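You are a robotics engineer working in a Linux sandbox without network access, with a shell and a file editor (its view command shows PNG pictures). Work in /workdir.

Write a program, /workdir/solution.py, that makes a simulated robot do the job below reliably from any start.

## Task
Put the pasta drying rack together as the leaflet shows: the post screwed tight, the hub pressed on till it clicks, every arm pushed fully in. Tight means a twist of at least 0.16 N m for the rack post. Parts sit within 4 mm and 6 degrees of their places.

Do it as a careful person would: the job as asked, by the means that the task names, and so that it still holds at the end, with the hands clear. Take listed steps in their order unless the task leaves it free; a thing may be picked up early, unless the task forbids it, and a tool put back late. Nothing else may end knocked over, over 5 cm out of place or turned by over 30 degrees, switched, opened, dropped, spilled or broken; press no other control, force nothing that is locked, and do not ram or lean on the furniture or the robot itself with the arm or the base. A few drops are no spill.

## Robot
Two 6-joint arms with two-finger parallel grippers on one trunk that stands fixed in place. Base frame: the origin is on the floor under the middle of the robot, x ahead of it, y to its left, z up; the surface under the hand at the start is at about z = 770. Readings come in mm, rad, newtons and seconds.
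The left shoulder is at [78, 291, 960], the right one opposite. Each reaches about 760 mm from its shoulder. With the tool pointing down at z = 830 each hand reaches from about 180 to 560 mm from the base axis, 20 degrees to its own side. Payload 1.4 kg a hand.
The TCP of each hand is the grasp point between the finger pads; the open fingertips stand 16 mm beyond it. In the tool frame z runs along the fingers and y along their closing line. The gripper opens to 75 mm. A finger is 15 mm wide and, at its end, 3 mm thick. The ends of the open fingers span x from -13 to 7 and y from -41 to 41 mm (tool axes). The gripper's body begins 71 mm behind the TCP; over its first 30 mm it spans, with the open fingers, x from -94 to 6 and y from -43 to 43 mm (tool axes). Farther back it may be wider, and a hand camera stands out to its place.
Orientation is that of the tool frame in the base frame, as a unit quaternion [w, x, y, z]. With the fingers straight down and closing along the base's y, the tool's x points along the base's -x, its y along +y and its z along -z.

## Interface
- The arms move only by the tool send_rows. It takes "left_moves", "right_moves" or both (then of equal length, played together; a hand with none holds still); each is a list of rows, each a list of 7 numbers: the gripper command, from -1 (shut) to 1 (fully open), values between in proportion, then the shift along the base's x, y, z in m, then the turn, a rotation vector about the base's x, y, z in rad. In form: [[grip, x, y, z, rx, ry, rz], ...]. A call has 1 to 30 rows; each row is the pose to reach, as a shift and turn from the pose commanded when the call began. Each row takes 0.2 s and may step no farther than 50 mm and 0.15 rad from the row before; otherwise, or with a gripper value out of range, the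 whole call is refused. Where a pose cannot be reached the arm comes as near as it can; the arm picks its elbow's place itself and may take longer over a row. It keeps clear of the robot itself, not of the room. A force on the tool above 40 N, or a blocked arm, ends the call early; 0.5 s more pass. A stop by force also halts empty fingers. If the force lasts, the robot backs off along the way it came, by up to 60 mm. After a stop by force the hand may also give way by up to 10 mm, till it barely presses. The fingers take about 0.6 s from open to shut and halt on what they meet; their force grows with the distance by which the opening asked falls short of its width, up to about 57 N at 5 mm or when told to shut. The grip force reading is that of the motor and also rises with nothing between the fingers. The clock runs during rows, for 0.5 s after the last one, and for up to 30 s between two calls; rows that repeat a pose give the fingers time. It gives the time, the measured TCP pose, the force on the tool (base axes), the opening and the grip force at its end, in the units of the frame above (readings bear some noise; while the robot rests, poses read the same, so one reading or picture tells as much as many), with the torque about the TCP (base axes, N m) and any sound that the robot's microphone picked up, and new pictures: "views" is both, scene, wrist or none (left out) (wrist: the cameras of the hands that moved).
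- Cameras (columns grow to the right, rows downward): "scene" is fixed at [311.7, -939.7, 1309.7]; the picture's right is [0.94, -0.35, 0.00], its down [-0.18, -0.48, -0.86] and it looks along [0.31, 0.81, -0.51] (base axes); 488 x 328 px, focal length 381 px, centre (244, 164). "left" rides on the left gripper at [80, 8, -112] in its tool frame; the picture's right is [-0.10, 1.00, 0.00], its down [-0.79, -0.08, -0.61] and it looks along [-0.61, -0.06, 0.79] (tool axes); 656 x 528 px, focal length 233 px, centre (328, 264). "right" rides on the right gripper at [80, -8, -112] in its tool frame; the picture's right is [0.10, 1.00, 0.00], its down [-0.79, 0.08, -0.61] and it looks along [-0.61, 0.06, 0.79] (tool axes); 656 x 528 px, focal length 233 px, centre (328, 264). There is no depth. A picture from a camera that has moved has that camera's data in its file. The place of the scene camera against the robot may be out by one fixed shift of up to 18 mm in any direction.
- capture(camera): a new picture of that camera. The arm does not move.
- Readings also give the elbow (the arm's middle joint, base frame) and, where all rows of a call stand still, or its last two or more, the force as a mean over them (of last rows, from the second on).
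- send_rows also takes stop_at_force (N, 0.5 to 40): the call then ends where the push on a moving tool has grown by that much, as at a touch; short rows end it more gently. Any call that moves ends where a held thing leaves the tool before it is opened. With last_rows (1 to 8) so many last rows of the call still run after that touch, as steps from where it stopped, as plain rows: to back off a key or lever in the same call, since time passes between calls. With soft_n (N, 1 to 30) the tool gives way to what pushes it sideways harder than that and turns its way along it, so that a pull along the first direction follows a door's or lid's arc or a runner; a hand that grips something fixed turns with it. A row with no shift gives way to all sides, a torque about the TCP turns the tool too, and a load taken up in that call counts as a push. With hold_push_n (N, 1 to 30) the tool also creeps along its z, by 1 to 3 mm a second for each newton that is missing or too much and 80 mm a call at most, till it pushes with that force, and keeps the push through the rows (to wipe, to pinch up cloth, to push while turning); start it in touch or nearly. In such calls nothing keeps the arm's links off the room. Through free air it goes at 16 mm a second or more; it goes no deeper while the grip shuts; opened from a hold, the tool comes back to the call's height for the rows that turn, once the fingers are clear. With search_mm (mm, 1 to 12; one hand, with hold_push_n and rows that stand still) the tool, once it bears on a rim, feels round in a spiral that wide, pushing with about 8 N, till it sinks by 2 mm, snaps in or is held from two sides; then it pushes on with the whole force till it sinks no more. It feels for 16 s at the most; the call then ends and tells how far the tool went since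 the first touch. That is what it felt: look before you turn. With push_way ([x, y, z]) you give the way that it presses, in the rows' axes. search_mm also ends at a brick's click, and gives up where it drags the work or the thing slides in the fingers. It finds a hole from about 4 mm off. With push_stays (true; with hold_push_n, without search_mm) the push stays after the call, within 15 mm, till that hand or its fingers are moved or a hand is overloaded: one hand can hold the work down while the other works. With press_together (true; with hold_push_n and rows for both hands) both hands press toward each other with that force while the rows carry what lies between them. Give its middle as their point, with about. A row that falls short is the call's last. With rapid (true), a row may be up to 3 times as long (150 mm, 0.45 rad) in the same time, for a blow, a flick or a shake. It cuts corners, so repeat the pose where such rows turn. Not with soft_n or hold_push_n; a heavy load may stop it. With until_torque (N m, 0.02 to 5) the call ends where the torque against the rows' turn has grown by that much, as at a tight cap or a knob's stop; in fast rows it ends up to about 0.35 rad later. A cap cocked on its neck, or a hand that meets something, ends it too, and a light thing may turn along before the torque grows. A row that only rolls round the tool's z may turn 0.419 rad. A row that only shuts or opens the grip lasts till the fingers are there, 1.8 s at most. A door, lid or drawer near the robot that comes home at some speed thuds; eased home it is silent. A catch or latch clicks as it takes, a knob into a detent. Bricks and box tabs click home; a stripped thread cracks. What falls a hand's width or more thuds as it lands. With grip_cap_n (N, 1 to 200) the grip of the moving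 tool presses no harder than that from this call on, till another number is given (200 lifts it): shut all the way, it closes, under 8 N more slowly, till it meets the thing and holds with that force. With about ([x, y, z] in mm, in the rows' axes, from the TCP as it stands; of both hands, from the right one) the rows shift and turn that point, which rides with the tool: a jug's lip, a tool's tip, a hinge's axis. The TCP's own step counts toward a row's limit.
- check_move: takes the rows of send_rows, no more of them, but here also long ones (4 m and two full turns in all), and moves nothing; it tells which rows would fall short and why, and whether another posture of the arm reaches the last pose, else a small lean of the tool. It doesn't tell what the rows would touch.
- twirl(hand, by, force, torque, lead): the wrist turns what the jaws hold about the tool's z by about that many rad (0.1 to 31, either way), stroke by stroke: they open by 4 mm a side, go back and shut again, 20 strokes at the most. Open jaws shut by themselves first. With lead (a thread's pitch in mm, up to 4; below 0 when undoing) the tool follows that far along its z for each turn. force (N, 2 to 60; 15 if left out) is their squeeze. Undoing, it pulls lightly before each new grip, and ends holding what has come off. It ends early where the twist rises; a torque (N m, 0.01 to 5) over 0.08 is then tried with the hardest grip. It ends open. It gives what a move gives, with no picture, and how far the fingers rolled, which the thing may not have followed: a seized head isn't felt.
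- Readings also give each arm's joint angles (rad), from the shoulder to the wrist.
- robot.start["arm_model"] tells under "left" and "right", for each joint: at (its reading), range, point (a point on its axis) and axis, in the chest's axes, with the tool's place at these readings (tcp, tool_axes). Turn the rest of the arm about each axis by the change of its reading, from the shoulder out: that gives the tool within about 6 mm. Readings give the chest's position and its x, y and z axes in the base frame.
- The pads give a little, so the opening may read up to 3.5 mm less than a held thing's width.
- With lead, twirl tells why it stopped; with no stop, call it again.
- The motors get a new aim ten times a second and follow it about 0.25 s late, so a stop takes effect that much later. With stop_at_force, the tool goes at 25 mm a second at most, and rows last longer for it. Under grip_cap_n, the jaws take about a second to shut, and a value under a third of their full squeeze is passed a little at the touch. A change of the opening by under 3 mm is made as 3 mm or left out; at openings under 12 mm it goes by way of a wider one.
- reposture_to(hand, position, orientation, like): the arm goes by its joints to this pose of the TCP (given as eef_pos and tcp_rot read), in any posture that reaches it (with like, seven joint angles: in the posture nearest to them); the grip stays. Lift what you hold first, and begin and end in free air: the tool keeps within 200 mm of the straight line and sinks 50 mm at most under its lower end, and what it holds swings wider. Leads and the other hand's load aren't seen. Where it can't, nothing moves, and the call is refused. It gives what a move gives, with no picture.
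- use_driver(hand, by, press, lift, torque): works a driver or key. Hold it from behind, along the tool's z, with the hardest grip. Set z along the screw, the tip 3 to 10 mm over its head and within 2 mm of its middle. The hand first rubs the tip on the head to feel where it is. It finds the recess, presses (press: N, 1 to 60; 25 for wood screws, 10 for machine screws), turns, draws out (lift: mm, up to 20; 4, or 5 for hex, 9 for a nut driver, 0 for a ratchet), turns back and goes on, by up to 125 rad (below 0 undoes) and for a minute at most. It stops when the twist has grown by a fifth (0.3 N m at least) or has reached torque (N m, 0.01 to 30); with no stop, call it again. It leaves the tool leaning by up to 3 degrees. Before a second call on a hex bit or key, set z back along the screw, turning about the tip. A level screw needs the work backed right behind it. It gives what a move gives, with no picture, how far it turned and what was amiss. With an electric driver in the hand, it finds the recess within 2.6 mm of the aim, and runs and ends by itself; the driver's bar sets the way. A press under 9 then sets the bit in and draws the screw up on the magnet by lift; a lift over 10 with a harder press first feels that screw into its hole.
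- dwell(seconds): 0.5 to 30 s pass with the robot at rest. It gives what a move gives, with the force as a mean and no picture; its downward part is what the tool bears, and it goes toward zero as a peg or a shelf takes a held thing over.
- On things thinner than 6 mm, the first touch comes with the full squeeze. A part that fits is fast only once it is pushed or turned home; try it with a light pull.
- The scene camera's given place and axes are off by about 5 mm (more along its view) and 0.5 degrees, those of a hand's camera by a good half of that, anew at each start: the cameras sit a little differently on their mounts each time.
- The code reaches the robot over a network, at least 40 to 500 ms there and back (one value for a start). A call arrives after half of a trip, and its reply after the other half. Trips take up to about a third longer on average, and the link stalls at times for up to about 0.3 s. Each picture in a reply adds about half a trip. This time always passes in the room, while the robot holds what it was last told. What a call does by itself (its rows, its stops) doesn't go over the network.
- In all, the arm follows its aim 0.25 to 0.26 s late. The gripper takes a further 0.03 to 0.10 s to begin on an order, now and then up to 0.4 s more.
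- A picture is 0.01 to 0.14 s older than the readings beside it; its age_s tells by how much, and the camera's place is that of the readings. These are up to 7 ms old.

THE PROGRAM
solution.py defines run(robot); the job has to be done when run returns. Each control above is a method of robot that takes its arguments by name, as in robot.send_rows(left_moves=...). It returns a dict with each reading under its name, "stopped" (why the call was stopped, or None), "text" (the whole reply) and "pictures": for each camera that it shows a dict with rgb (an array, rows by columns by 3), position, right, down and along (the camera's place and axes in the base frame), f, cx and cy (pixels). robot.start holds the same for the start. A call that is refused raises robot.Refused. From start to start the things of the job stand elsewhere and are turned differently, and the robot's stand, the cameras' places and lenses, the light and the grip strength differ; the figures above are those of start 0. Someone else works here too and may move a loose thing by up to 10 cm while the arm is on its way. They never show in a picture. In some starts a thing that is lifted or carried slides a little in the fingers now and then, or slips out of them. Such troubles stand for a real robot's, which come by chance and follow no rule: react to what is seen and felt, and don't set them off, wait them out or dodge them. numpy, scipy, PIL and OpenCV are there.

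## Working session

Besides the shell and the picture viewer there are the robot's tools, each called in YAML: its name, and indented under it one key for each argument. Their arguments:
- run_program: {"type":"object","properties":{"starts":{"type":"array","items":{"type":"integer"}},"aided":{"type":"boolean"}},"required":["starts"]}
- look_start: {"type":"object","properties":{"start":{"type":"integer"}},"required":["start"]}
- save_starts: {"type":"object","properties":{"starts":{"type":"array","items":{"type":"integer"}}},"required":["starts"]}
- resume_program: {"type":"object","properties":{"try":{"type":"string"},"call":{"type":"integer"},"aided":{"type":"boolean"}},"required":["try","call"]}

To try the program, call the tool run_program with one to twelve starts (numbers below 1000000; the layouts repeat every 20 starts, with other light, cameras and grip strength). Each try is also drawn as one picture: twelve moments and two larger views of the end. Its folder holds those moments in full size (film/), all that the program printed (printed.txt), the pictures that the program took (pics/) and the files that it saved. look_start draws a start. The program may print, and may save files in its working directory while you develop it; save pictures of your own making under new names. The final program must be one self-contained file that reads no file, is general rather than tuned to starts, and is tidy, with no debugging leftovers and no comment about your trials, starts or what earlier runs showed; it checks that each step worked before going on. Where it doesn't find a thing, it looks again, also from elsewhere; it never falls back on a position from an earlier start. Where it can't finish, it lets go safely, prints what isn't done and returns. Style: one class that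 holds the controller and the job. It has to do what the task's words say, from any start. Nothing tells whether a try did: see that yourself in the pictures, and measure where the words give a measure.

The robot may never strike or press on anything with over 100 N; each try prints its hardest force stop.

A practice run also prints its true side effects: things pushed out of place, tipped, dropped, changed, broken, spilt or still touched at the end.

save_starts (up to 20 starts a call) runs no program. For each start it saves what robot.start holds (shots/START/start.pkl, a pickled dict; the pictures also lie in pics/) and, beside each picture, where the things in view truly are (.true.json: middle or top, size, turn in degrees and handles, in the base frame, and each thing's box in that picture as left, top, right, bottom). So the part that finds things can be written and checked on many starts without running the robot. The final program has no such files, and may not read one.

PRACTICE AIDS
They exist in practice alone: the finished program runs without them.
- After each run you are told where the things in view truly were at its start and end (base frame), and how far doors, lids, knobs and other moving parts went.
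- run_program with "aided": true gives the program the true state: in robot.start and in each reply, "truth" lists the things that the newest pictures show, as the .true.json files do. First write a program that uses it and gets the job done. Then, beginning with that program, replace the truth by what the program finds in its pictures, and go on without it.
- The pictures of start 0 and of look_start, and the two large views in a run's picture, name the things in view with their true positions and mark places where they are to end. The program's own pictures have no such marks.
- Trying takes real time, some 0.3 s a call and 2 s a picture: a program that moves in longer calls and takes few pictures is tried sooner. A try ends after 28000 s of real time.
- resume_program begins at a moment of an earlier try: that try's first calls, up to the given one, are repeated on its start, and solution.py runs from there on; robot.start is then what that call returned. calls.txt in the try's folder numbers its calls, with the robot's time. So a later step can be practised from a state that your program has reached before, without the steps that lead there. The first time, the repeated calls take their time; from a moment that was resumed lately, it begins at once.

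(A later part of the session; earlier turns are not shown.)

```bash
cd /workdir; cut -c1-460 runs/022_start0/printed.txt | head -40
```

```text
[0.91 0.41 0.  ]
  look 1  [('r', array([ 0.04, -0.3 , -0.73,  0.92, -0.02, -0.24])), ('l', array([ 0.45,  0.04,  0.74, -0.12,  0.15, -0.42]))] moved [('arm', array([-0.  , -0.05,  0.  , -0.08, -0.03, -0.08])), ('foot', array([-0.22, -0.89,  0.  , -0.  ,  0.  , -0.36]))] {'0foot': '184/1.0', '0post': '96/1.0', '0hub': '22/0.6', '0arm': '66/1.0', '1post': '54/1.0', '1hub': '107/0.6', '1arm': '44/0.8'}
    tip [ 10.86   2.6  -33.89] tilt [1.24 0.28]
     TRUE [([402.0, -193.0, 1003.0], -66.0, 91)] [([541.0, -134.0, 1027.0], -111.0, 0)]
[-0.24 -0.78 -0.09  0.01 -0.36 -0.18] tip [ 6.83  0.28 -9.58] tilt [ 0.89 -0.15]
  look 2  [('r', array([-0.1 , -0.37, -0.54,  0.75, -0.04, -0.18])), ('l', array([ 0.44,  0.21,  0.49, -0.02,  0.1 , -0.4 ]))] moved [('arm', array([ 0.23,  0.01, -0.17, -0.03,  0.1 , -0.03])), ('foot', array([-0.03,  0.07,  0.  , -0.  ,  0.  , -0.35]))] {'0foot': '185/1.0', '0post': '102/1.0', '0hub': '17/0.5', '0arm': '64/1.0', '1post': '54/1.0', '1hub': '106/0.6', '1arm': '63/1.0'}
    tip [ 7.2  -1.12 -9.99] tilt [0.92 0.06]
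     TRUE [([425.0, -186.0, 1007.0], -67.0, 91)] [([541.0, -135.0, 1027.0], -110.0, 0)]
[ 0.47  0.04 -0.21 -0.27  0.7   0.36] tip [ 2.33 -0.51 -5.91] tilt [0.36 0.27]
  look 3  [('r', array([-0.15, -0.39, -0.47,  0.74, -0.08, -0.17])), ('l', array([ 0.44,  0.17,  0.56, -0.04,  0.1 , -0.35]))] moved [('arm', array([ 0.02,  0.02, -0.08, -0.01,  0.05, -0.01])), ('foot', array([-0.1 ,  0.06,  0.  ,  0.  ,  0.  ,  0.01]))] {'0foot': '184/1.0', '0post': '108/1.0', '0hub': '40/0.7', '0arm': '66/1.0', '1post': '53/1.0', '1hub': '104/0.6', '1arm': '64/1.0'}
    tip [ 2.33 -0.25 -5.87] tilt [0.4  0.31]
     TRUE [([429.0, -184.0, 1011.0], -66.0, 90)] [([541.0, -135.0, 1027.0], -110.0, 0)]
SNAP before call 213 t 466.6
[ 0.05  1.05 -0.28 -1.85  0.08  0.01] tip [ 1.58  1.24 -0.58] tilt [1.06 0.01]
  look 4  [('r', array([-0.09, -0.45, -0.4 ,  0.73, -0.07, -0.23])), ('l', array([ 0.47,  0.18,  0.54, -0.02,  0.16, -0.34]))] moved [('arm', array([ 0.01, -0.02, -0.05, -0.01, -0.04, -0.01])), ('foot', array([ 0.07, -0.01,  0.  , -0.  ,  0.  , -0.15]))] {'0foot': '184/1.0', '0post': '111/1.0', '0hub': '46/0.7', '0arm': '64/1.0', '1post': '53/1.0', '1hub': '104/0.6', '1arm': '55/1.0'}
    tip [ 1.68  1.64 -0.88] tilt [1.04 0.25]
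     TRUE [([433.0, -179.0, 1012.0], -67.0, 91)] [([541.0, -134.0, 1027.0], -110.0, 0)]
[ 0.06  1.04 -0.4  -1.62 -0.01  0.27] tip [ 1.7   0.82 -0.19] tilt [0.96 0.12]
  look 5  [('r', array([-0.08, -0.43, -0.4 ,  0.71, -0.05, -0.25])), ('l', array([ 0.55,  0.16,  0.52, -0.01,  0.22, -0.36]))] moved [('arm', array([ 0.01,  0.02, -0.07, -0.01,  0.  , -0.01])), ('foot', array([ 0.16,  0.08,  0.  , -0.  ,  0.  ,  0.  ]))] {'0foot': '181/1.0', '0post': '110/1.0', '0hub': '44/0.7', '0arm': '64/1.0', '1post': '54/1.0', '1hub': '112/0.6', '1arm': '55/1.0'}
    tip [ 1.75  0.76 -0.25] tilt [0.96 0.13]
     TRUE [([434.0, -180.0, 1012.0], -67.0, 91)] [([542.0, -134.0, 1027.0], -110.0, 0)]
[-0.05  0.86 -0.1  -1.82 -0.25 -0.11] tip [1.48 0.52 0.35] tilt [ 1.07 -0.2 ]
  look 6  [('r', array([-0.09, -0.48, -0.35,  0.73, -0.05, -0.23])), ('l', array([ 0.53,  0.18,  0.51, -0.01,  0.22, -0.35]))] moved [('arm', array([ 0.03,  0.  ,  0.04, -0.02, -0.06, -0.02])), ('foot', array([ 0.16, -0.02,  0.  , -0.  ,  0.  ,  0.05]))] {'0foot': '181/1.0', '0post': '109/1.0', '0hub': '42/0.7', '0arm': '63/0.9', '1post': '54/1.0', '1hub': '109/0.6', '1arm': '55/1.0'}
    tip [ 1.54  0.58 -0.02] tilt [ 1.03 -0.25]
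     TRUE [([434.0, -179.0, 1013.0], -67.0, 91)] [([542.0, -134.0, 1027.0], -110.0, 0)]
[ 0.22  0.97 -0.39 -1.56  0.12 -0.02] tip [ 1.91 -0.07  0.05] tilt [ 0.96 -0.15]
  look 7  [('r', array([-0.11, -0.51, -0.34,  0.7 , -0.11, -0.21])), ('l', array([ 0.52,  0.17,  0.53, -0.02,  0.22, -0.32]))] moved [('arm', array([-0.02,  0.01, -0.03,  0.  , -0.02,  0.  ])), ('foot', array([ 0.15,  0.1 ,  0.  , -0.  ,  0.  ,  0.05]))] {'0foot': '185/1.0', '0post': '109/1.0', '0hub': '39/0.7', '0arm': '64/1.0', '1post': '52/1.0', '1hub': '107/0.6', '1arm': '55/1.0'}
    tip [1.41 0.2  0.1 ] tilt [ 0.88 -0.17]
     TRUE [([435.0, -180.0, 1012.0], -67.0, 91)] [([542.0, -134.0, 1027.0], -110.0, 0)]
SNAP in call 221 t 491.5
0 tip [ 0.91 -0.19  0.11] tilt [ 0.81 -0.16]
  [222]  lag 7 0.03 r [ 416.13 -190.11 1015.5 ] z [ 0.64  0.28 -0.72] strain [ 0.11 -0.75  0.34 -1.5   0.08 -0.16] F [1.1, 0.3, 2.1] gap 10.6
  [222]  lag 0 0.00 l [ 540.17 -132.85 1039.8 ] z [ 0.59 -0.65 -0.47] strain [ 0.01 -0.04  0.04  0.01 -0.08  0.  ] F [-0.6, 0.3, 0.9] gap 26.4
0 tip [0.72 0.01 0.11] tilt [ 0.79 -0.14]
  [223]  lag 7 0.03 r [ 416.07 -189.96 1015.65] z [ 0.64  0.28 -0.72] strain [ 0.09 -0.73  0.35 -1.51  0.08 -0.17] F [0.4, 0.2, 0.5] gap 10.6
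  [223]  lag 0 0.00 l [ 540.08 -132.94 1039.8 ] z [ 0.59 -0.65 -0.47] strain [-0.01 -0.03  0.04  0.   -0.08 -0.  ] F [-0.8, 0.3, 0.5] gap 26.4
2 tip [0.25 0.46 0.42] tilt [ 0.71 -0.06]
  [224]  lag 17 0.07 r [ 416.22 -189.54 1015.99] z [ 0.64  0.28 -0.72] strain [ 0.1  -0.66  0.08 -3.57 -0.09 -0.14] F [0.9, -0.1, 0.3] gap 10.6
  [224]  lag 9 0.03 l [ 537.94 -135.38 1040.15] z [ 0.59 -0.66 -0.47] strain [ 0.44 -0.13  0.25  0.44 -1.16  0.34] F [-3.1, 4.3, -0.3] gap 26.4
2 tip [0.2  0.33 0.56] tilt [ 0.67 -0.07]
```

```bash
cd /workdir && ls && wc -l *.py && cat runs/022_start0/printed.txt
```

```text
__pycache__
an1.py
an2.py
ctl.py
dbg.py
dev.py
exp.py
geo.py
kin.py
parts.py
pics
runs
shots
solution.py
start0
t1.py
t2.py
t3.py
t4.py
t5.py
tmp
vis.py
z.py
    9 an1.py
   23 an2.py
  258 ctl.py
   18 dbg.py
   44 dev.py
   64 exp.py
   71 geo.py
   31 kin.py
   33 parts.py
   33 solution.py
   18 t1.py
   38 t2.py
   16 t3.py
   32 t4.py
   50 t5.py
  177 vis.py
   17 z.py
  932 total
[0.91 0.41 0.  ]
  look 1  [('r', array([ 0.04, -0.3 , -0.73,  0.92, -0.02, -0.24])), ('l', array([ 0.45,  0.04,  0.74, -0.12,  0.15, -0.42]))] moved [('arm', array([-0.  , -0.05,  0.  , -0.08, -0.03, -0.08])), ('foot', array([-0.22, -0.89,  0.  , -0.  ,  0.  , -0.36]))] {'0foot': '184/1.0', '0post': '96/1.0', '0hub': '22/0.6', '0arm': '66/1.0', '1post': '54/1.0', '1hub': '107/0.6', '1arm': '44/0.8'}
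    tip [ 10.86   2.6  -33.89] tilt [1.24 0.28]
     TRUE [([402.0, -193.0, 1003.0], -66.0, 91)] [([541.0, -134.0, 1027.0], -111.0, 0)]
[-0.24 -0.78 -0.09  0.01 -0.36 -0.18] tip [ 6.83  0.28 -9.58] tilt [ 0.89 -0.15]
  look 2  [('r', array([-0.1 , -0.37, -0.54,  0.75, -0.04, -0.18])), ('l', array([ 0.44,  0.21,  0.49, -0.02,  0.1 , -0.4 ]))] moved [('arm', array([ 0.23,  0.01, -0.17, -0.03,  0.1 , -0.03])), ('foot', array([-0.03,  0.07,  0.  , -0.  ,  0.  , -0.35]))] {'0foot': '185/1.0', '0post': '102/1.0', '0hub': '17/0.5', '0arm': '64/1.0', '1post': '54/1.0', '1hub': '106/0.6', '1arm': '63/1.0'}
    tip [ 7.2  -1.12 -9.99] tilt [0.92 0.06]
     TRUE [([425.0, -186.0, 1007.0], -67.0, 91)] [([541.0, -135.0, 1027.0], -110.0, 0)]
[ 0.47  0.04 -0.21 -0.27  0.7   0.36] tip [ 2.33 -0.51 -5.91] tilt [0.36 0.27]
  look 3  [('r', array([-0.15, -0.39, -0.47,  0.74, -0.08, -0.17])), ('l', array([ 0.44,  0.17,  0.56, -0.04,  0.1 , -0.35]))] moved [('arm', array([ 0.02,  0.02, -0.08, -0.01,  0.05, -0.01])), ('foot', array([-0.1 ,  0.06,  0.  ,  0.  ,  0.  ,  0.01]))] {'0foot': '184/1.0', '0post': '108/1.0', '0hub': '40/0.7', '0arm': '66/1.0', '1post': '53/1.0', '1hub': '104/0.6', '1arm': '64/1.0'}
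    tip [ 2.33 -0.25 -5.87] tilt [0.4  0.31]
     TRUE [([429.0, -184.0, 1011.0], -66.0, 90)] [([541.0, -135.0, 1027.0], -110.0, 0)]
SNAP before call 213 t 466.6
[ 0.05  1.05 -0.28 -1.85  0.08  0.01] tip [ 1.58  1.24 -0.58] tilt [1.06 0.01]
  look 4  [('r', array([-0.09, -0.45, -0.4 ,  0.73, -0.07, -0.23])), ('l', array([ 0.47,  0.18,  0.54, -0.02,  0.16, -0.34]))] moved [('arm', array([ 0.01, -0.02, -0.05, -0.01, -0.04, -0.01])), ('foot', array([ 0.07, -0.01,  0.  , -0.  ,  0.  , -0.15]))] {'0foot': '184/1.0', '0post': '111/1.0', '0hub': '46/0.7', '0arm': '64/1.0', '1post': '53/1.0', '1hub': '104/0.6', '1arm': '55/1.0'}
    tip [ 1.68  1.64 -0.88] tilt [1.04 0.25]
     TRUE [([433.0, -179.0, 1012.0], -67.0, 91)] [([541.0, -134.0, 1027.0], -110.0, 0)]
[ 0.06  1.04 -0.4  -1.62 -0.01  0.27] tip [ 1.7   0.82 -0.19] tilt [0.96 0.12]
  look 5  [('r', array([-0.08, -0.43, -0.4 ,  0.71, -0.05, -0.25])), ('l', array([ 0.55,  0.16,  0.52, -0.01,  0.22, -0.36]))] moved [('arm', array([ 0.01,  0.02, -0.07, -0.01,  0.  , -0.01])), ('foot', array([ 0.16,  0.08,  0.  , -0.  ,  0.  ,  0.  ]))] {'0foot': '181/1.0', '0post': '110/1.0', '0hub': '44/0.7', '0arm': '64/1.0', '1post': '54/1.0', '1hub': '112/0.6', '1arm': '55/1.0'}
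    tip [ 1.75  0.76 -0.25] tilt [0.96 0.13]
     TRUE [([434.0, -180.0, 1012.0], -67.0, 91)] [([542.0, -134.0, 1027.0], -110.0, 0)]
[-0.05  0.86 -0.1  -1.82 -0.25 -0.11] tip [1.48 0.52 0.35] tilt [ 1.07 -0.2 ]
  look 6  [('r', array([-0.09, -0.48, -0.35,  0.73, -0.05, -0.23])), ('l', array([ 0.53,  0.18,  0.51, -0.01,  0.22, -0.35]))] moved [('arm', array([ 0.03,  0.  ,  0.04, -0.02, -0.06, -0.02])), ('foot', array([ 0.16, -0.02,  0.  , -0.  ,  0.  ,  0.05]))] {'0foot': '181/1.0', '0post': '109/1.0', '0hub': '42/0.7', '0arm': '63/0.9', '1post': '54/1.0', '1hub': '109/0.6', '1arm': '55/1.0'}
    tip [ 1.54  0.58 -0.02] tilt [ 1.03 -0.25]
     TRUE [([434.0, -179.0, 1013.0], -67.0, 91)] [([542.0, -134.0, 1027.0], -110.0, 0)]
[ 0.22  0.97 -0.39 -1.56  0.12 -0.02] tip [ 1.91 -0.07  0.05] tilt [ 0.96 -0.15]
  look 7  [('r', array([-0.11, -0.51, -0.34,  0.7 , -0.11, -0.21])), ('l', array([ 0.52,  0.17,  0.53, -0.02,  0.22, -0.32]))] moved [('arm', array([-0.02,  0.01, -0.03,  0.  , -0.02,  0.  ])), ('foot', array([ 0.15,  0.1 ,  0.  , -0.  ,  0.  ,  0.05]))] {'0foot': '185/1.0', '0post': '109/1.0', '0hub': '39/0.7', '0arm': '64/1.0', '1post': '52/1.0', '1hub': '107/0.6', '1arm': '55/1.0'}
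    tip [1.41 0.2  0.1 ] tilt [ 0.88 -0.17]
     TRUE [([435.0, -180.0, 1012.0], -67.0, 91)] [([542.0, -134.0, 1027.0], -110.0, 0)]
SNAP in call 221 t 491.5
0 tip [ 0.91 -0.19  0.11] tilt [ 0.81 -0.16]
  [222]  lag 7 0.03 r [ 416.13 -190.11 1015.5 ] z [ 0.64  0.28 -0.72] strain [ 0.11 -0.75  0.34 -1.5   0.08 -0.16] F [1.1, 0.3, 2.1] gap 10.6
  [222]  lag 0 0.00 l [ 540.17 -132.85 1039.8 ] z [ 0.59 -0.65 -0.47] strain [ 0.01 -0.04  0.04  0.01 -0.08  0.  ] F [-0.6, 0.3, 0.9] gap 26.4
0 tip [0.72 0.01 0.11] tilt [ 0.79 -0.14]
  [223]  lag 7 0.03 r [ 416.07 -189.96 1015.65] z [ 0.64  0.28 -0.72] strain [ 0.09 -0.73  0.35 -1.51  0.08 -0.17] F [0.4, 0.2, 0.5] gap 10.6
  [223]  lag 0 0.00 l [ 540.08 -132.94 1039.8 ] z [ 0.59 -0.65 -0.47] strain [-0.01 -0.03  0.04  0.   -0.08 -0.  ] F [-0.8, 0.3, 0.5] gap 26.4
2 tip [0.25 0.46 0.42] tilt [ 0.71 -0.06]
  [224]  lag 17 0.07 r [ 416.22 -189.54 1015.99] z [ 0.64  0.28 -0.72] strain [ 0.1  -0.66  0.08 -3.57 -0.09 -0.14] F [0.9, -0.1, 0.3] gap 10.6
  [224]  lag 9 0.03 l [ 537.94 -135.38 1040.15] z [ 0.59 -0.66 -0.47] strain [ 0.44 -0.13  0.25  0.44 -1.16  0.34] F [-3.1, 4.3, -0.3] gap 26.4
2 tip [0.2  0.33 0.56] tilt [ 0.67 -0.07]
  [225]  lag 17 0.07 r [ 416.38 -189.59 1015.97] z [ 0.64  0.28 -0.72] strain [ 0.12 -0.59 -0.01 -3.51 -0.09 -0.14] F [0.0, -0.5, 0.6] gap 10.6
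  [225]  lag 9 0.03 l [ 537.94 -135.38 1040.15] z [ 0.59 -0.66 -0.47] strain [ 0.44 -0.13  0.25  0.44 -1.16  0.34] F [-4.3, 4.6, -0.3] gap 26.4
4 tip [-2.03 -1.29  2.35] tilt [ 0.15 -0.27]
  [226]  lag 26 0.10 r [ 418.5  -190.05 1017.33] z [ 0.65  0.28 -0.71] strain [ 0.31 -0.5  -0.31 -5.13 -0.37 -0.17] F [-1.1, -0.1, -0.6] gap 10.6
  [226]  lag 20 0.06 l [ 537.03 -135.67 1040.2 ] z [ 0.59 -0.66 -0.47] strain [ 1.06  0.04 -0.1   1.2  -2.39  0.68] F [5.4, -2.6, 3.2] gap 26.4
4 tip [-2.06 -0.93  2.5 ] tilt [ 0.14 -0.24]
  [227]  lag 27 0.10 r [ 418.51 -189.71 1017.34] z [ 0.65  0.28 -0.71] strain [ 0.3  -0.13 -0.64 -5.17 -0.36 -0.14] F [-2.8, -0.4, -2.3] gap 10.6
  [227]  lag 20 0.06 l [ 536.9  -135.63 1040.15] z [ 0.58 -0.66 -0.47] strain [ 1.06  0.09 -0.17  1.23 -2.39  0.68] F [6.0, -2.7, 3.9] gap 26.4
6 tip [-2.34 -0.48  3.64] tilt [-0.04 -0.15]
  [228]  lag 37 0.14 r [ 419.43 -188.99 1017.32] z [ 0.65  0.28 -0.71] strain [ 0.31 -0.12 -0.99 -6.98 -0.53 -0.12] F [-3.7, -2.2, -1.5] gap 10.6
  [228]  lag 31 0.09 l [ 536.41 -136.29 1040.31] z [ 0.58 -0.66 -0.47] strain [ 1.69 -0.01  0.    1.7  -3.59  0.93] F [3.5, 1.4, 1.1] gap 26.4
6 tip [-2.52 -0.36  5.31] tilt [-0.25 -0.12]
  [229]  lag 37 0.14 r [ 420.93 -188.27 1017.13] z [ 0.65  0.28 -0.7 ] strain [ 0.28 -0.07 -1.2  -6.61 -0.53 -0.11] F [-3.5, -1.6, -3.4] gap 10.6
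  [229]  lag 31 0.09 l [ 536.28 -136.38 1040.31] z [ 0.58 -0.66 -0.47] strain [ 1.67 -0.   -0.    1.69 -3.61  0.93] F [2.2, 1.1, 0.3] gap 26.4
8 tip [-3.06 -1.13  8.89] tilt [-0.75 -0.11]
  [230]  lag 47 0.17 r [ 424.5  -187.57 1016.83] z [ 0.66  0.28 -0.7 ] strain [ 0.49 -0.07 -1.79 -7.89 -0.56 -0.06] F [-4.7, -2.2, -3.9] gap 10.6
  [230]  lag 42 0.13 l [ 535.63 -136.9  1040.49] z [ 0.58 -0.66 -0.47] strain [ 2.31 -0.02  0.04  2.22 -4.77  1.29] F [4.6, 3.1, 1.1] gap 26.4
8 tip [-3.08 -0.85 13.  ] tilt [-1.23  0.  ]
  [231]  lag 47 0.16 r [ 428.23 -185.86 1016.04] z [ 0.66  0.29 -0.69] strain [ 0.52  0.17 -2.46 -6.98 -0.4  -0.01] F [-6.2, -1.2, -5.1] gap 10.6
  [231]  lag 42 0.13 l [ 535.58 -136.86 1040.45] z [ 0.58 -0.66 -0.47] strain [ 2.3  -0.01  0.03  2.19 -4.8   1.36] F [4.0, 2.9, 0.7] gap 26.4
10 tip [-4.09 -0.97 20.25] tilt [-1.85  0.04]
  [232]  lag 56 0.19 r [ 434.94 -183.15 1016.01] z [ 0.67  0.29 -0.68] strain [ 0.59 -0.   -2.92 -8.09 -0.49 -0.04] F [-6.8, -3.7, -6.8] gap 10.6
  [232]  lag 53 0.16 l [ 534.78 -137.56 1040.53] z [ 0.58 -0.66 -0.47] strain [ 2.91 -0.03  0.06  2.73 -5.96  1.71] F [4.2, 3.4, 0.5] gap 26.4
10 tip [-3.92 -0.78 21.68] tilt [-1.32  0.1 ]
  [233]  lag 60 0.20 r [ 436.22 -182.5  1016.73] z [ 0.66  0.29 -0.69] strain [ 0.74  0.86 -3.27 -9.17 -0.32  0.11] F [-12.9, -5.6, -5.0] gap 10.6
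  [233]  lag 53 0.16 l [ 534.82 -137.39 1040.46] z [ 0.58 -0.66 -0.47] strain [ 2.9   0.01 -0.02  2.76 -6.08  1.73] F [7.0, 3.2, 1.0] gap 26.4
11.5 tip [-4.35 -0.82 22.02] tilt [-1.14  0.1 ]
  [234]  lag 68 0.24 r [ 436.55 -182.4  1017.46] z [ 0.66  0.29 -0.69] strain [  0.82   1.01  -3.33 -11.22  -0.43   0.12] F [-12.9, -5.6, -3.9] gap 10.6
  [234]  lag 61 0.18 l [ 534.47 -137.7  1040.57] z [ 0.58 -0.66 -0.47] strain [ 3.37 -0.01  0.02  3.17 -7.02  1.97] F [8.8, 3.5, 1.4] gap 26.4
11.5 tip [-4.34 -0.51 22.06] tilt [-1.14  0.15]
  [235]  lag 69 0.24 r [ 436.51 -182.17 1017.46] z [ 0.66  0.29 -0.69] strain [  0.78   1.08  -3.39 -11.22  -0.44   0.16] F [-12.1, -5.7, -4.2] gap 10.6
  [235]  lag 61 0.18 l [ 534.47 -137.7  1040.57] z [ 0.58 -0.66 -0.47] strain [ 3.37 -0.01  0.02  3.17 -7.02  1.97] F [8.9, 2.7, 1.7] gap 26.4
  look 8  [('r', array([ 0.02, -0.41, -0.19,  0.9 ,  0.18, -0.14])), ('l', array([ 0.4 ,  0.24,  0.46,  0.25,  0.25, -0.61]))] moved [('arm', array([0.11, 0.  , 0.06, 0.  , 0.47, 0.  ])), ('foot', array([ 0.05,  0.39, -0.  ,  0.  ,  0.  , -0.03]))] {'0foot': '157/1.0', '0post': '118/1.0', '0hub': '59/0.7', '0arm': '52/0.9', '1post': '0/0.0', '1hub': '41/0.2', '1arm': '43/0.8'}
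    tip [-0.64 -0.96 20.79] tilt [-0.2   0.01]
     TRUE [([455.0, -173.0, 1013.0], -67.0, 90)] [([542.0, -134.0, 1027.0], -110.0, 0)]
  look 9  [('r', array([ 0.17, -0.34, -0.34,  0.53,  0.18, -0.06])), ('l', array([ 0.51,  0.18,  0.58, -0.1 ,  0.09, -0.31]))] moved [('arm', array([-0.03, -0.05, -0.03,  0.03,  0.08,  0.02])), ('foot', array([ 0.12, -0.03,  0.  ,  0.  ,  0.  , -0.03]))] {'0foot': '158/1.0', '0post': '118/1.0', '0hub': '63/0.8', '0arm': '50/0.9', '1post': '53/1.0', '1hub': '103/0.6', '1arm': '45/1.0'}
    tip [-0.69 -0.96 20.68] tilt [-0.05  0.  ]
     TRUE [([454.0, -173.0, 1013.0], -67.0, 90)] [([542.0, -134.0, 1027.0], -110.0, 0)]
SNAP pressed call 238 t 515.6
```

```bash
cd /workdir && cat geo.py vis.py parts.py
```

```text
from types import SimpleNamespace as Record

import cv2
import numpy as np
from scipy.ndimage import gaussian_filter1d, map_coordinates
from scipy.spatial import ConvexHull
from scipy.spatial.transform import Rotation

X, Y, Z = np.eye(3)
DEG = np.pi / 180


# ---------------------------------------------------------------- geometry

def unit(v):
    return v / np.linalg.norm(v, axis=-1, keepdims=True)


def turn(vector):
    return cv2.Rodrigues(np.asarray(vector, float))[0]


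def turn_of(matrix):
    return Rotation.from_matrix(matrix[:3, :3]).as_rotvec()


def frame(place=(0, 0, 0), axes=np.eye(3)):
    pose = np.eye(4)
    pose[:3, :3], pose[:3, 3] = axes, place
    return pose


def inverse(pose):
    return frame(-pose[:3, :3].T @ pose[:3, 3], pose[:3, :3].T)


def carry(pose, points):
    return np.asarray(points, float) @ pose[:3, :3].T + pose[:3, 3]


def nudged(pose, step):
    """The pose shifted by step[:3] and turned by step[3:] about its own origin, in the outer axes."""
    return frame(pose[:3, 3] + step[:3], turn(step[3:6]) @ pose[:3, :3])


def step_between(start, end):
    return np.r_[end[:3, 3] - start[:3, 3], turn_of(end[:3, :3] @ start[:3, :3].T)]


def heading(angle):
    return np.array([np.cos(angle), np.sin(angle), 0.0])


def bearing(vector):
    return np.arctan2(vector[1], vector[0])


def wrap(angle, period=2 * np.pi):
    return (angle + period / 2) % period - period / 2


def rod_frame(place, axis):
    """A frame with its z along the axis; its y is level unless the axis is steep."""
    axis = unit(np.asarray(axis, float))
    y = unit(np.cross(Z, axis)) if abs(axis[2]) < 0.8 else unit(np.cross(axis, X))
    return frame(place, np.column_stack([np.cross(y, axis), y, axis]))


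def tool_frame(place, yaw, pitch, roll=0.0):
    """The tool heading along yaw and pitched below the level, with its camera underneath at roll 0."""
    return frame(place, turn(Z * yaw) @ turn(Y * (pitch + np.pi / 2)) @ turn(Z * roll))
from geo import *


# ---------------------------------------------------------------- shapes

def ring(radius, height, count=16, phase=0.0):
    angle = phase + 2 * np.pi * np.arange(count) / count
    return np.column_stack([radius * np.cos(angle), radius * np.sin(angle), np.full(count, float(height))])


def solid(points):
    """The faces of the points' convex hull, as rows (normal, offset)."""
    return np.unique(ConvexHull(points).equations.round(6), axis=0)


def box(x, y, z):
    return np.array([[a, b, c] for a in x for b in y for c in z], float)


def line_edge(start, end, spacing=3.0):
    count = max(2, int(np.linalg.norm(end - start) / spacing))
    share = (np.arange(count)[:, None] + 0.5) / count
    return np.hstack([start + share * (end - start), np.tile(unit(end - start), (count, 1))])


def round_edge(radius, height, pose=np.eye(4), spacing=3.0):
    points = ring(radius, height, max(16, int(2 * np.pi * radius / spacing)))
    return np.hstack([carry(pose, points), unit(np.cross(Z, points)) @ pose[:3, :3].T])


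def turned_shape(*pieces):
    """A shape turned about its z axis. Each convex piece is a list of (radius, z) from its bottom up."""
    return Record(pieces=[np.array(piece, float) for piece in pieces], edges=[],
                  solids=[solid(np.vstack([ring(r, z, 32) for r, z in piece])) for piece in pieces])


def hub_shape(knob, flat, bottom, top, hole):
    shape = turned_shape(knob)
    low, high = (ring(flat / np.cos(np.pi / 8), z, 8, np.pi / 8) for z in (bottom, top))
    shape.solids.append(solid(np.vstack([low, high])))
    for k in range(8):
        shape.edges += [line_edge(low[k - 1], low[k]), line_edge(high[k - 1], high[k]), line_edge(low[k], high[k]),
                        round_edge(hole, flat, rod_frame(Z * (bottom + top) / 2, heading(k * np.pi / 4)), 2.0)]
    return shape


def edges_seen_from(shape, eye):
    """Points and tangents of the shape's fixed edges and of its outline as seen from the eye."""
    edges = list(shape.edges)
    away = np.hypot(eye[0], eye[1])
    for piece in shape.pieces:
        slopes = np.vstack([[1, 0], np.diff(piece, axis=0), [-1, 0]])
        for k, (radius, z) in enumerate(piece):
            circle = round_edge(radius, z, spacing=min(3.0, radius / 3))
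            outward = circle[:, :2] @ eye[:2] / radius - radius
            facing = [outward * dz - (eye[2] - z) * dr > 0 for dr, dz in slopes[k:k + 2]]
            edges.append(circle[facing[0] != facing[1]])
            if slopes[k + 1, 0] == 0 and away > radius * 1.05:
                for side in (-1, 1):
                    start = radius * heading(bearing(eye) + side * np.arccos(radius / away)) + Z * z
                    edges.append(line_edge(start, start + Z * slopes[k + 1, 1], min(3.0, slopes[k + 1, 1] / 12)))
    return np.vstack(edges)


def blocked(eye, points, faces, grown=0.0, reach=1.0):
    """Whether the rays from the eye to the points pass through a convex solid."""
    outside = faces[:, :3] @ eye + faces[:, 3] - grown
    rate = (points - eye) @ faces[:, :3].T
    cut = -outside / np.where(np.abs(rate) < 1e-9, 1e-9, rate)
    enter = np.where(rate < 0, cut, 0.0).max(axis=1)
    leave = np.where(rate >= 0, cut, reach).min(axis=1)
    return np.maximum(enter, 0.0) < np.minimum(leave, reach)


# ---------------------------------------------------------------- pictures

def make_view(picture):
    rgb = picture["rgb"].astype(np.float32)
    axes = Rotation.from_matrix(np.column_stack([picture[k] for k in ("right", "down", "along")])).as_matrix()
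    return Record(rgb=rgb, tones=cv2.GaussianBlur(rgb, (0, 0), 0.6) / 128, pose=frame(picture["position"], axes),
                  f=picture["f"], centre=np.array([picture["cx"], picture["cy"]]) - 0.5, k=0.0)


def project(view, points):
    """Pixels of points given in the camera's frame."""
    flat = points[..., :2] / np.maximum(points[..., 2:], 1.0)
    return view.centre + view.f * flat * (1 + view.k * np.sum(flat ** 2, axis=-1, keepdims=True))


def rays(view, pixels):
    flat = (np.asarray(pixels, float) - view.centre) / view.f
    return np.concatenate([flat, np.ones(flat.shape[:-1] + (1,))], axis=-1)


def sample(image, pixels):
    flat = pixels.reshape(1, -1, 2).astype(np.float32)
    parts = [cv2.remap(image, flat[:, k:k + 30000], None, cv2.INTER_CUBIC, borderMode=cv2.BORDER_REPLICATE)[0]
             for k in range(0, flat.shape[1], 30000)]
    return np.concatenate(parts).reshape(pixels.shape[:-1] + image.shape[2:])


def visible_edges(view, index, bodies, width):
    """Edge points of one body that nothing hides; bodies are (shape, pose in the camera's frame)."""
    shape, pose = bodies[index]
    edges = edges_seen_from(shape, inverse(pose)[:3, 3])
    points = carry(pose, edges[:, :3])
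    pixels = project(view, points)
    along = project(view, points + 0.2 * edges[:, 3:] @ pose[:3, :3].T) - pixels
    size = np.array(view.rgb.shape[1::-1])
    keep = (points[:, 2] > 15) & np.all((pixels > 3) & (pixels < size - 4), axis=1) & (np.linalg.norm(along, axis=1) > 0.02)
    for other, (hider, place) in enumerate(bodies):
        back = inverse(place)
        for faces in hider.solids:
            rest = np.flatnonzero(keep)
            keep[rest] = ~blocked(back[:3, 3], carry(back, points[rest]), faces, -0.25 if other == index else 1.0)
    along = unit(along[keep])
    return edges[keep, :3], pixels[keep], np.column_stack([-along[:, 1], along[:, 0]])


def find_edges(view, pixels, normals, width):
    """The offset along each normal to the clearest edge nearby, and how clear it is."""
    offsets = np.arange(-width - 1.5, width + 1.6, 0.5)
    along = normals[:, ::-1] * [1, -1]
    spots = pixels[:, None] + offsets[:, None] * normals[:, None]
    profile = sum(sample(view.tones, spots + k * along[:, None]) for k in (-1.2, 0, 1.2)) / 3
    slope = profile[:, 2:] - profile[:, :-2]
    grey = slope.mean(axis=2)
    strength = np.sqrt(grey ** 2 + 9 * np.sum((slope - grey[..., None]) ** 2, axis=2))
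    before, middle, after = strength[:, :-2], strength[:, 1:-1], strength[:, 2:]
    offsets = offsets[2:-2]
    score = np.where((middle >= before) & (middle > after), middle * np.exp(-(offsets / width) ** 2), 0.0)
    best, rows = score.argmax(axis=1), np.arange(len(pixels))
    before, middle, after = before[rows, best], middle[rows, best], after[rows, best]
    fine = 0.25 * (after - before) / np.maximum(2 * middle - before - after, 1e-6)
    return offsets[best] + np.clip(fine, -0.5, 0.5), np.where(score[rows, best] > 0, middle, 0.0)


def fit(scene, spread, widths=(8, 5, 3, 2, 2), start=None, draw=None):
    """Fits a scene to its pictures' edges.

    scene(x) lists (view, bodies, count): bodies are (shape, pose in that camera's frame), of which the first
    count are measured and the others only hide them. x is expected to be zero within the given spread.
    """
    spread = np.asarray(spread, float)
    x = np.zeros(len(spread)) if start is None else np.array(start, float)
    for width in widths:
        marks = []
        for shot, (view, bodies, count) in enumerate(scene(x)):
            for index in range(count):
                points, pixels, normals = visible_edges(view, index, bodies, width)
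                if len(points):
                    offset, strength = find_edges(view, pixels, normals, width)
                    marks.append((shot, index, points, pixels + offset[:, None] * normals, normals,
                                  np.clip((strength - 0.02) / 0.08, 0, 1)))
        if not marks:
            return Record(x=x, spread=spread, good={}, share={})

        def misses(guess):
            shots = scene(guess)
            return np.concatenate([np.sum((project(shots[shot][0], carry(shots[shot][1][index][1], points)) - found) * normals, axis=1)
                                   for shot, index, points, found, normals, _ in marks])

        clear = np.concatenate([mark[5] for mark in marks])
        miss = misses(x)
        slopes = np.column_stack([(misses(x + 1e-3 * step) - miss) / 1e-3 for step in np.diag(spread)])
        move = np.zeros(len(x))
        for scale in np.geomspace(width, max(0.4, width / 5), 6):
            weight = clear / (1 + ((miss + slopes @ move) / scale) ** 2) ** 2 / (2.5 * scale) ** 2
            normal = slopes.T @ (slopes * weight[:, None]) + np.eye(len(x))
            move = -np.linalg.solve(normal, slopes.T @ (weight * miss) + x / spread)
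        x = x + move * spread
    agree = np.split((np.abs(misses(x)) < 1.0) & (clear > 0.3), np.cumsum([len(mark[5]) for mark in marks])[:-1])
    if draw:
        draw(scene(x), marks, agree)
    return Record(x=x, spread=spread * np.sqrt(np.diag(np.linalg.inv(normal))), rms=float(np.sqrt(np.mean(misses(x)[np.concatenate(agree)] ** 2))),
                  good={mark[:2]: int(a.sum()) for mark, a in zip(marks, agree)},
                  share={mark[:2]: float(a.mean()) for mark, a in zip(marks, agree)})
from vis import *

# Sizes of the parts, in mm.
ARM_RADIUS, ARM_LENGTH = 6.0, 155.0
POST_RADIUS, POST_LENGTH, TENON_RADIUS, TENON_TOP = 14.0, 200.0, 8.0, 214.0
FOOT_RADIUS, FOOT_HEIGHT, STUD_RADIUS, STUD_TOP = 85.0, 19.0, 3.3, 34.0
HUB_FLAT, HUB_HEIGHT, KNOB_RADIUS, KNOB_TOP = 40.0, 27.0, 13.2, 53.7

ARM = turned_shape([(4.3, -77.5), (6, -75.7), (6, 75.7), (4.3, 77.5)])
POST = turned_shape([(13, 0), (14, 1), (14, 198.5), (12.8, 199.8)], [(8, 198), (8, 213), (7, 214)])
FOOT = turned_shape([(84, 1), (85, 2.2), (85, 15.4), (81.7, 19)], [(3.3, 17), (3.3, 33), (2.3, 34)])
HUB = hub_shape([(13.2, 24), (13.2, 50), (11, 53.7)], 40.1, 0.6, 26.7, 6.6)
SHAPES = {"arm": ARM, "post": POST, "foot": FOOT, "hub": HUB}

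# The outline of one open finger in the tool frame: its back edge, then its front edge.
FINGER_LINES = (np.array([[6.8, 38.9, 14.5], [8.1, 43.5, -16.0], [9.9, 57.6, -54.4]]),
                np.array([[5.0, 37.5, 14.4], [-7.9, 37.4, 13.0], [-40.0, 37.7, -33.8]]))
FINGERS = Record(pieces=[], solids=[], edges=[line_edge(a * [1, side, 1], b * [1, side, 1], 1.5) for line in FINGER_LINES
                                                for a, b in zip(line, line[1:]) for side in (-1, 1)])


def gripper_parts(gap):
    """Corner points of the convex pieces of a hand, in the tool frame."""
    tip = [[7, 0, 16], [-9, 0, 14], [7, 2, 16], [-9, 2, 14]]
    knee = [[8, 0, -16], [-28, 0, -16], [8, 6, -16], [-28, 4, -16]]
    root = [[10, 0, -55], [-56, 0, -55], [10, 20, -55], [-56, 10, -55], [8, 0, -72], [8, 23, -72], [-94, 0, -72], [-94, 23, -72]]
    fingers = [(np.array(points, float) + Y * gap / 2) * [1, side, 1] for points in (tip + knee, knee + root) for side in (-1, 1)]
    barrel = np.vstack([ring(33, z, 12) for z in (-90, -200)]) - X * 44
    return fingers + [box((-94, 8), (-45, 45), (-60, -100)), barrel, box((-44, 80), (-12, 12), (-116, -132))]


def gripper_shape(gap):
    return Record(solids=[solid(points) for points in gripper_parts(gap)[:-1]])
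```

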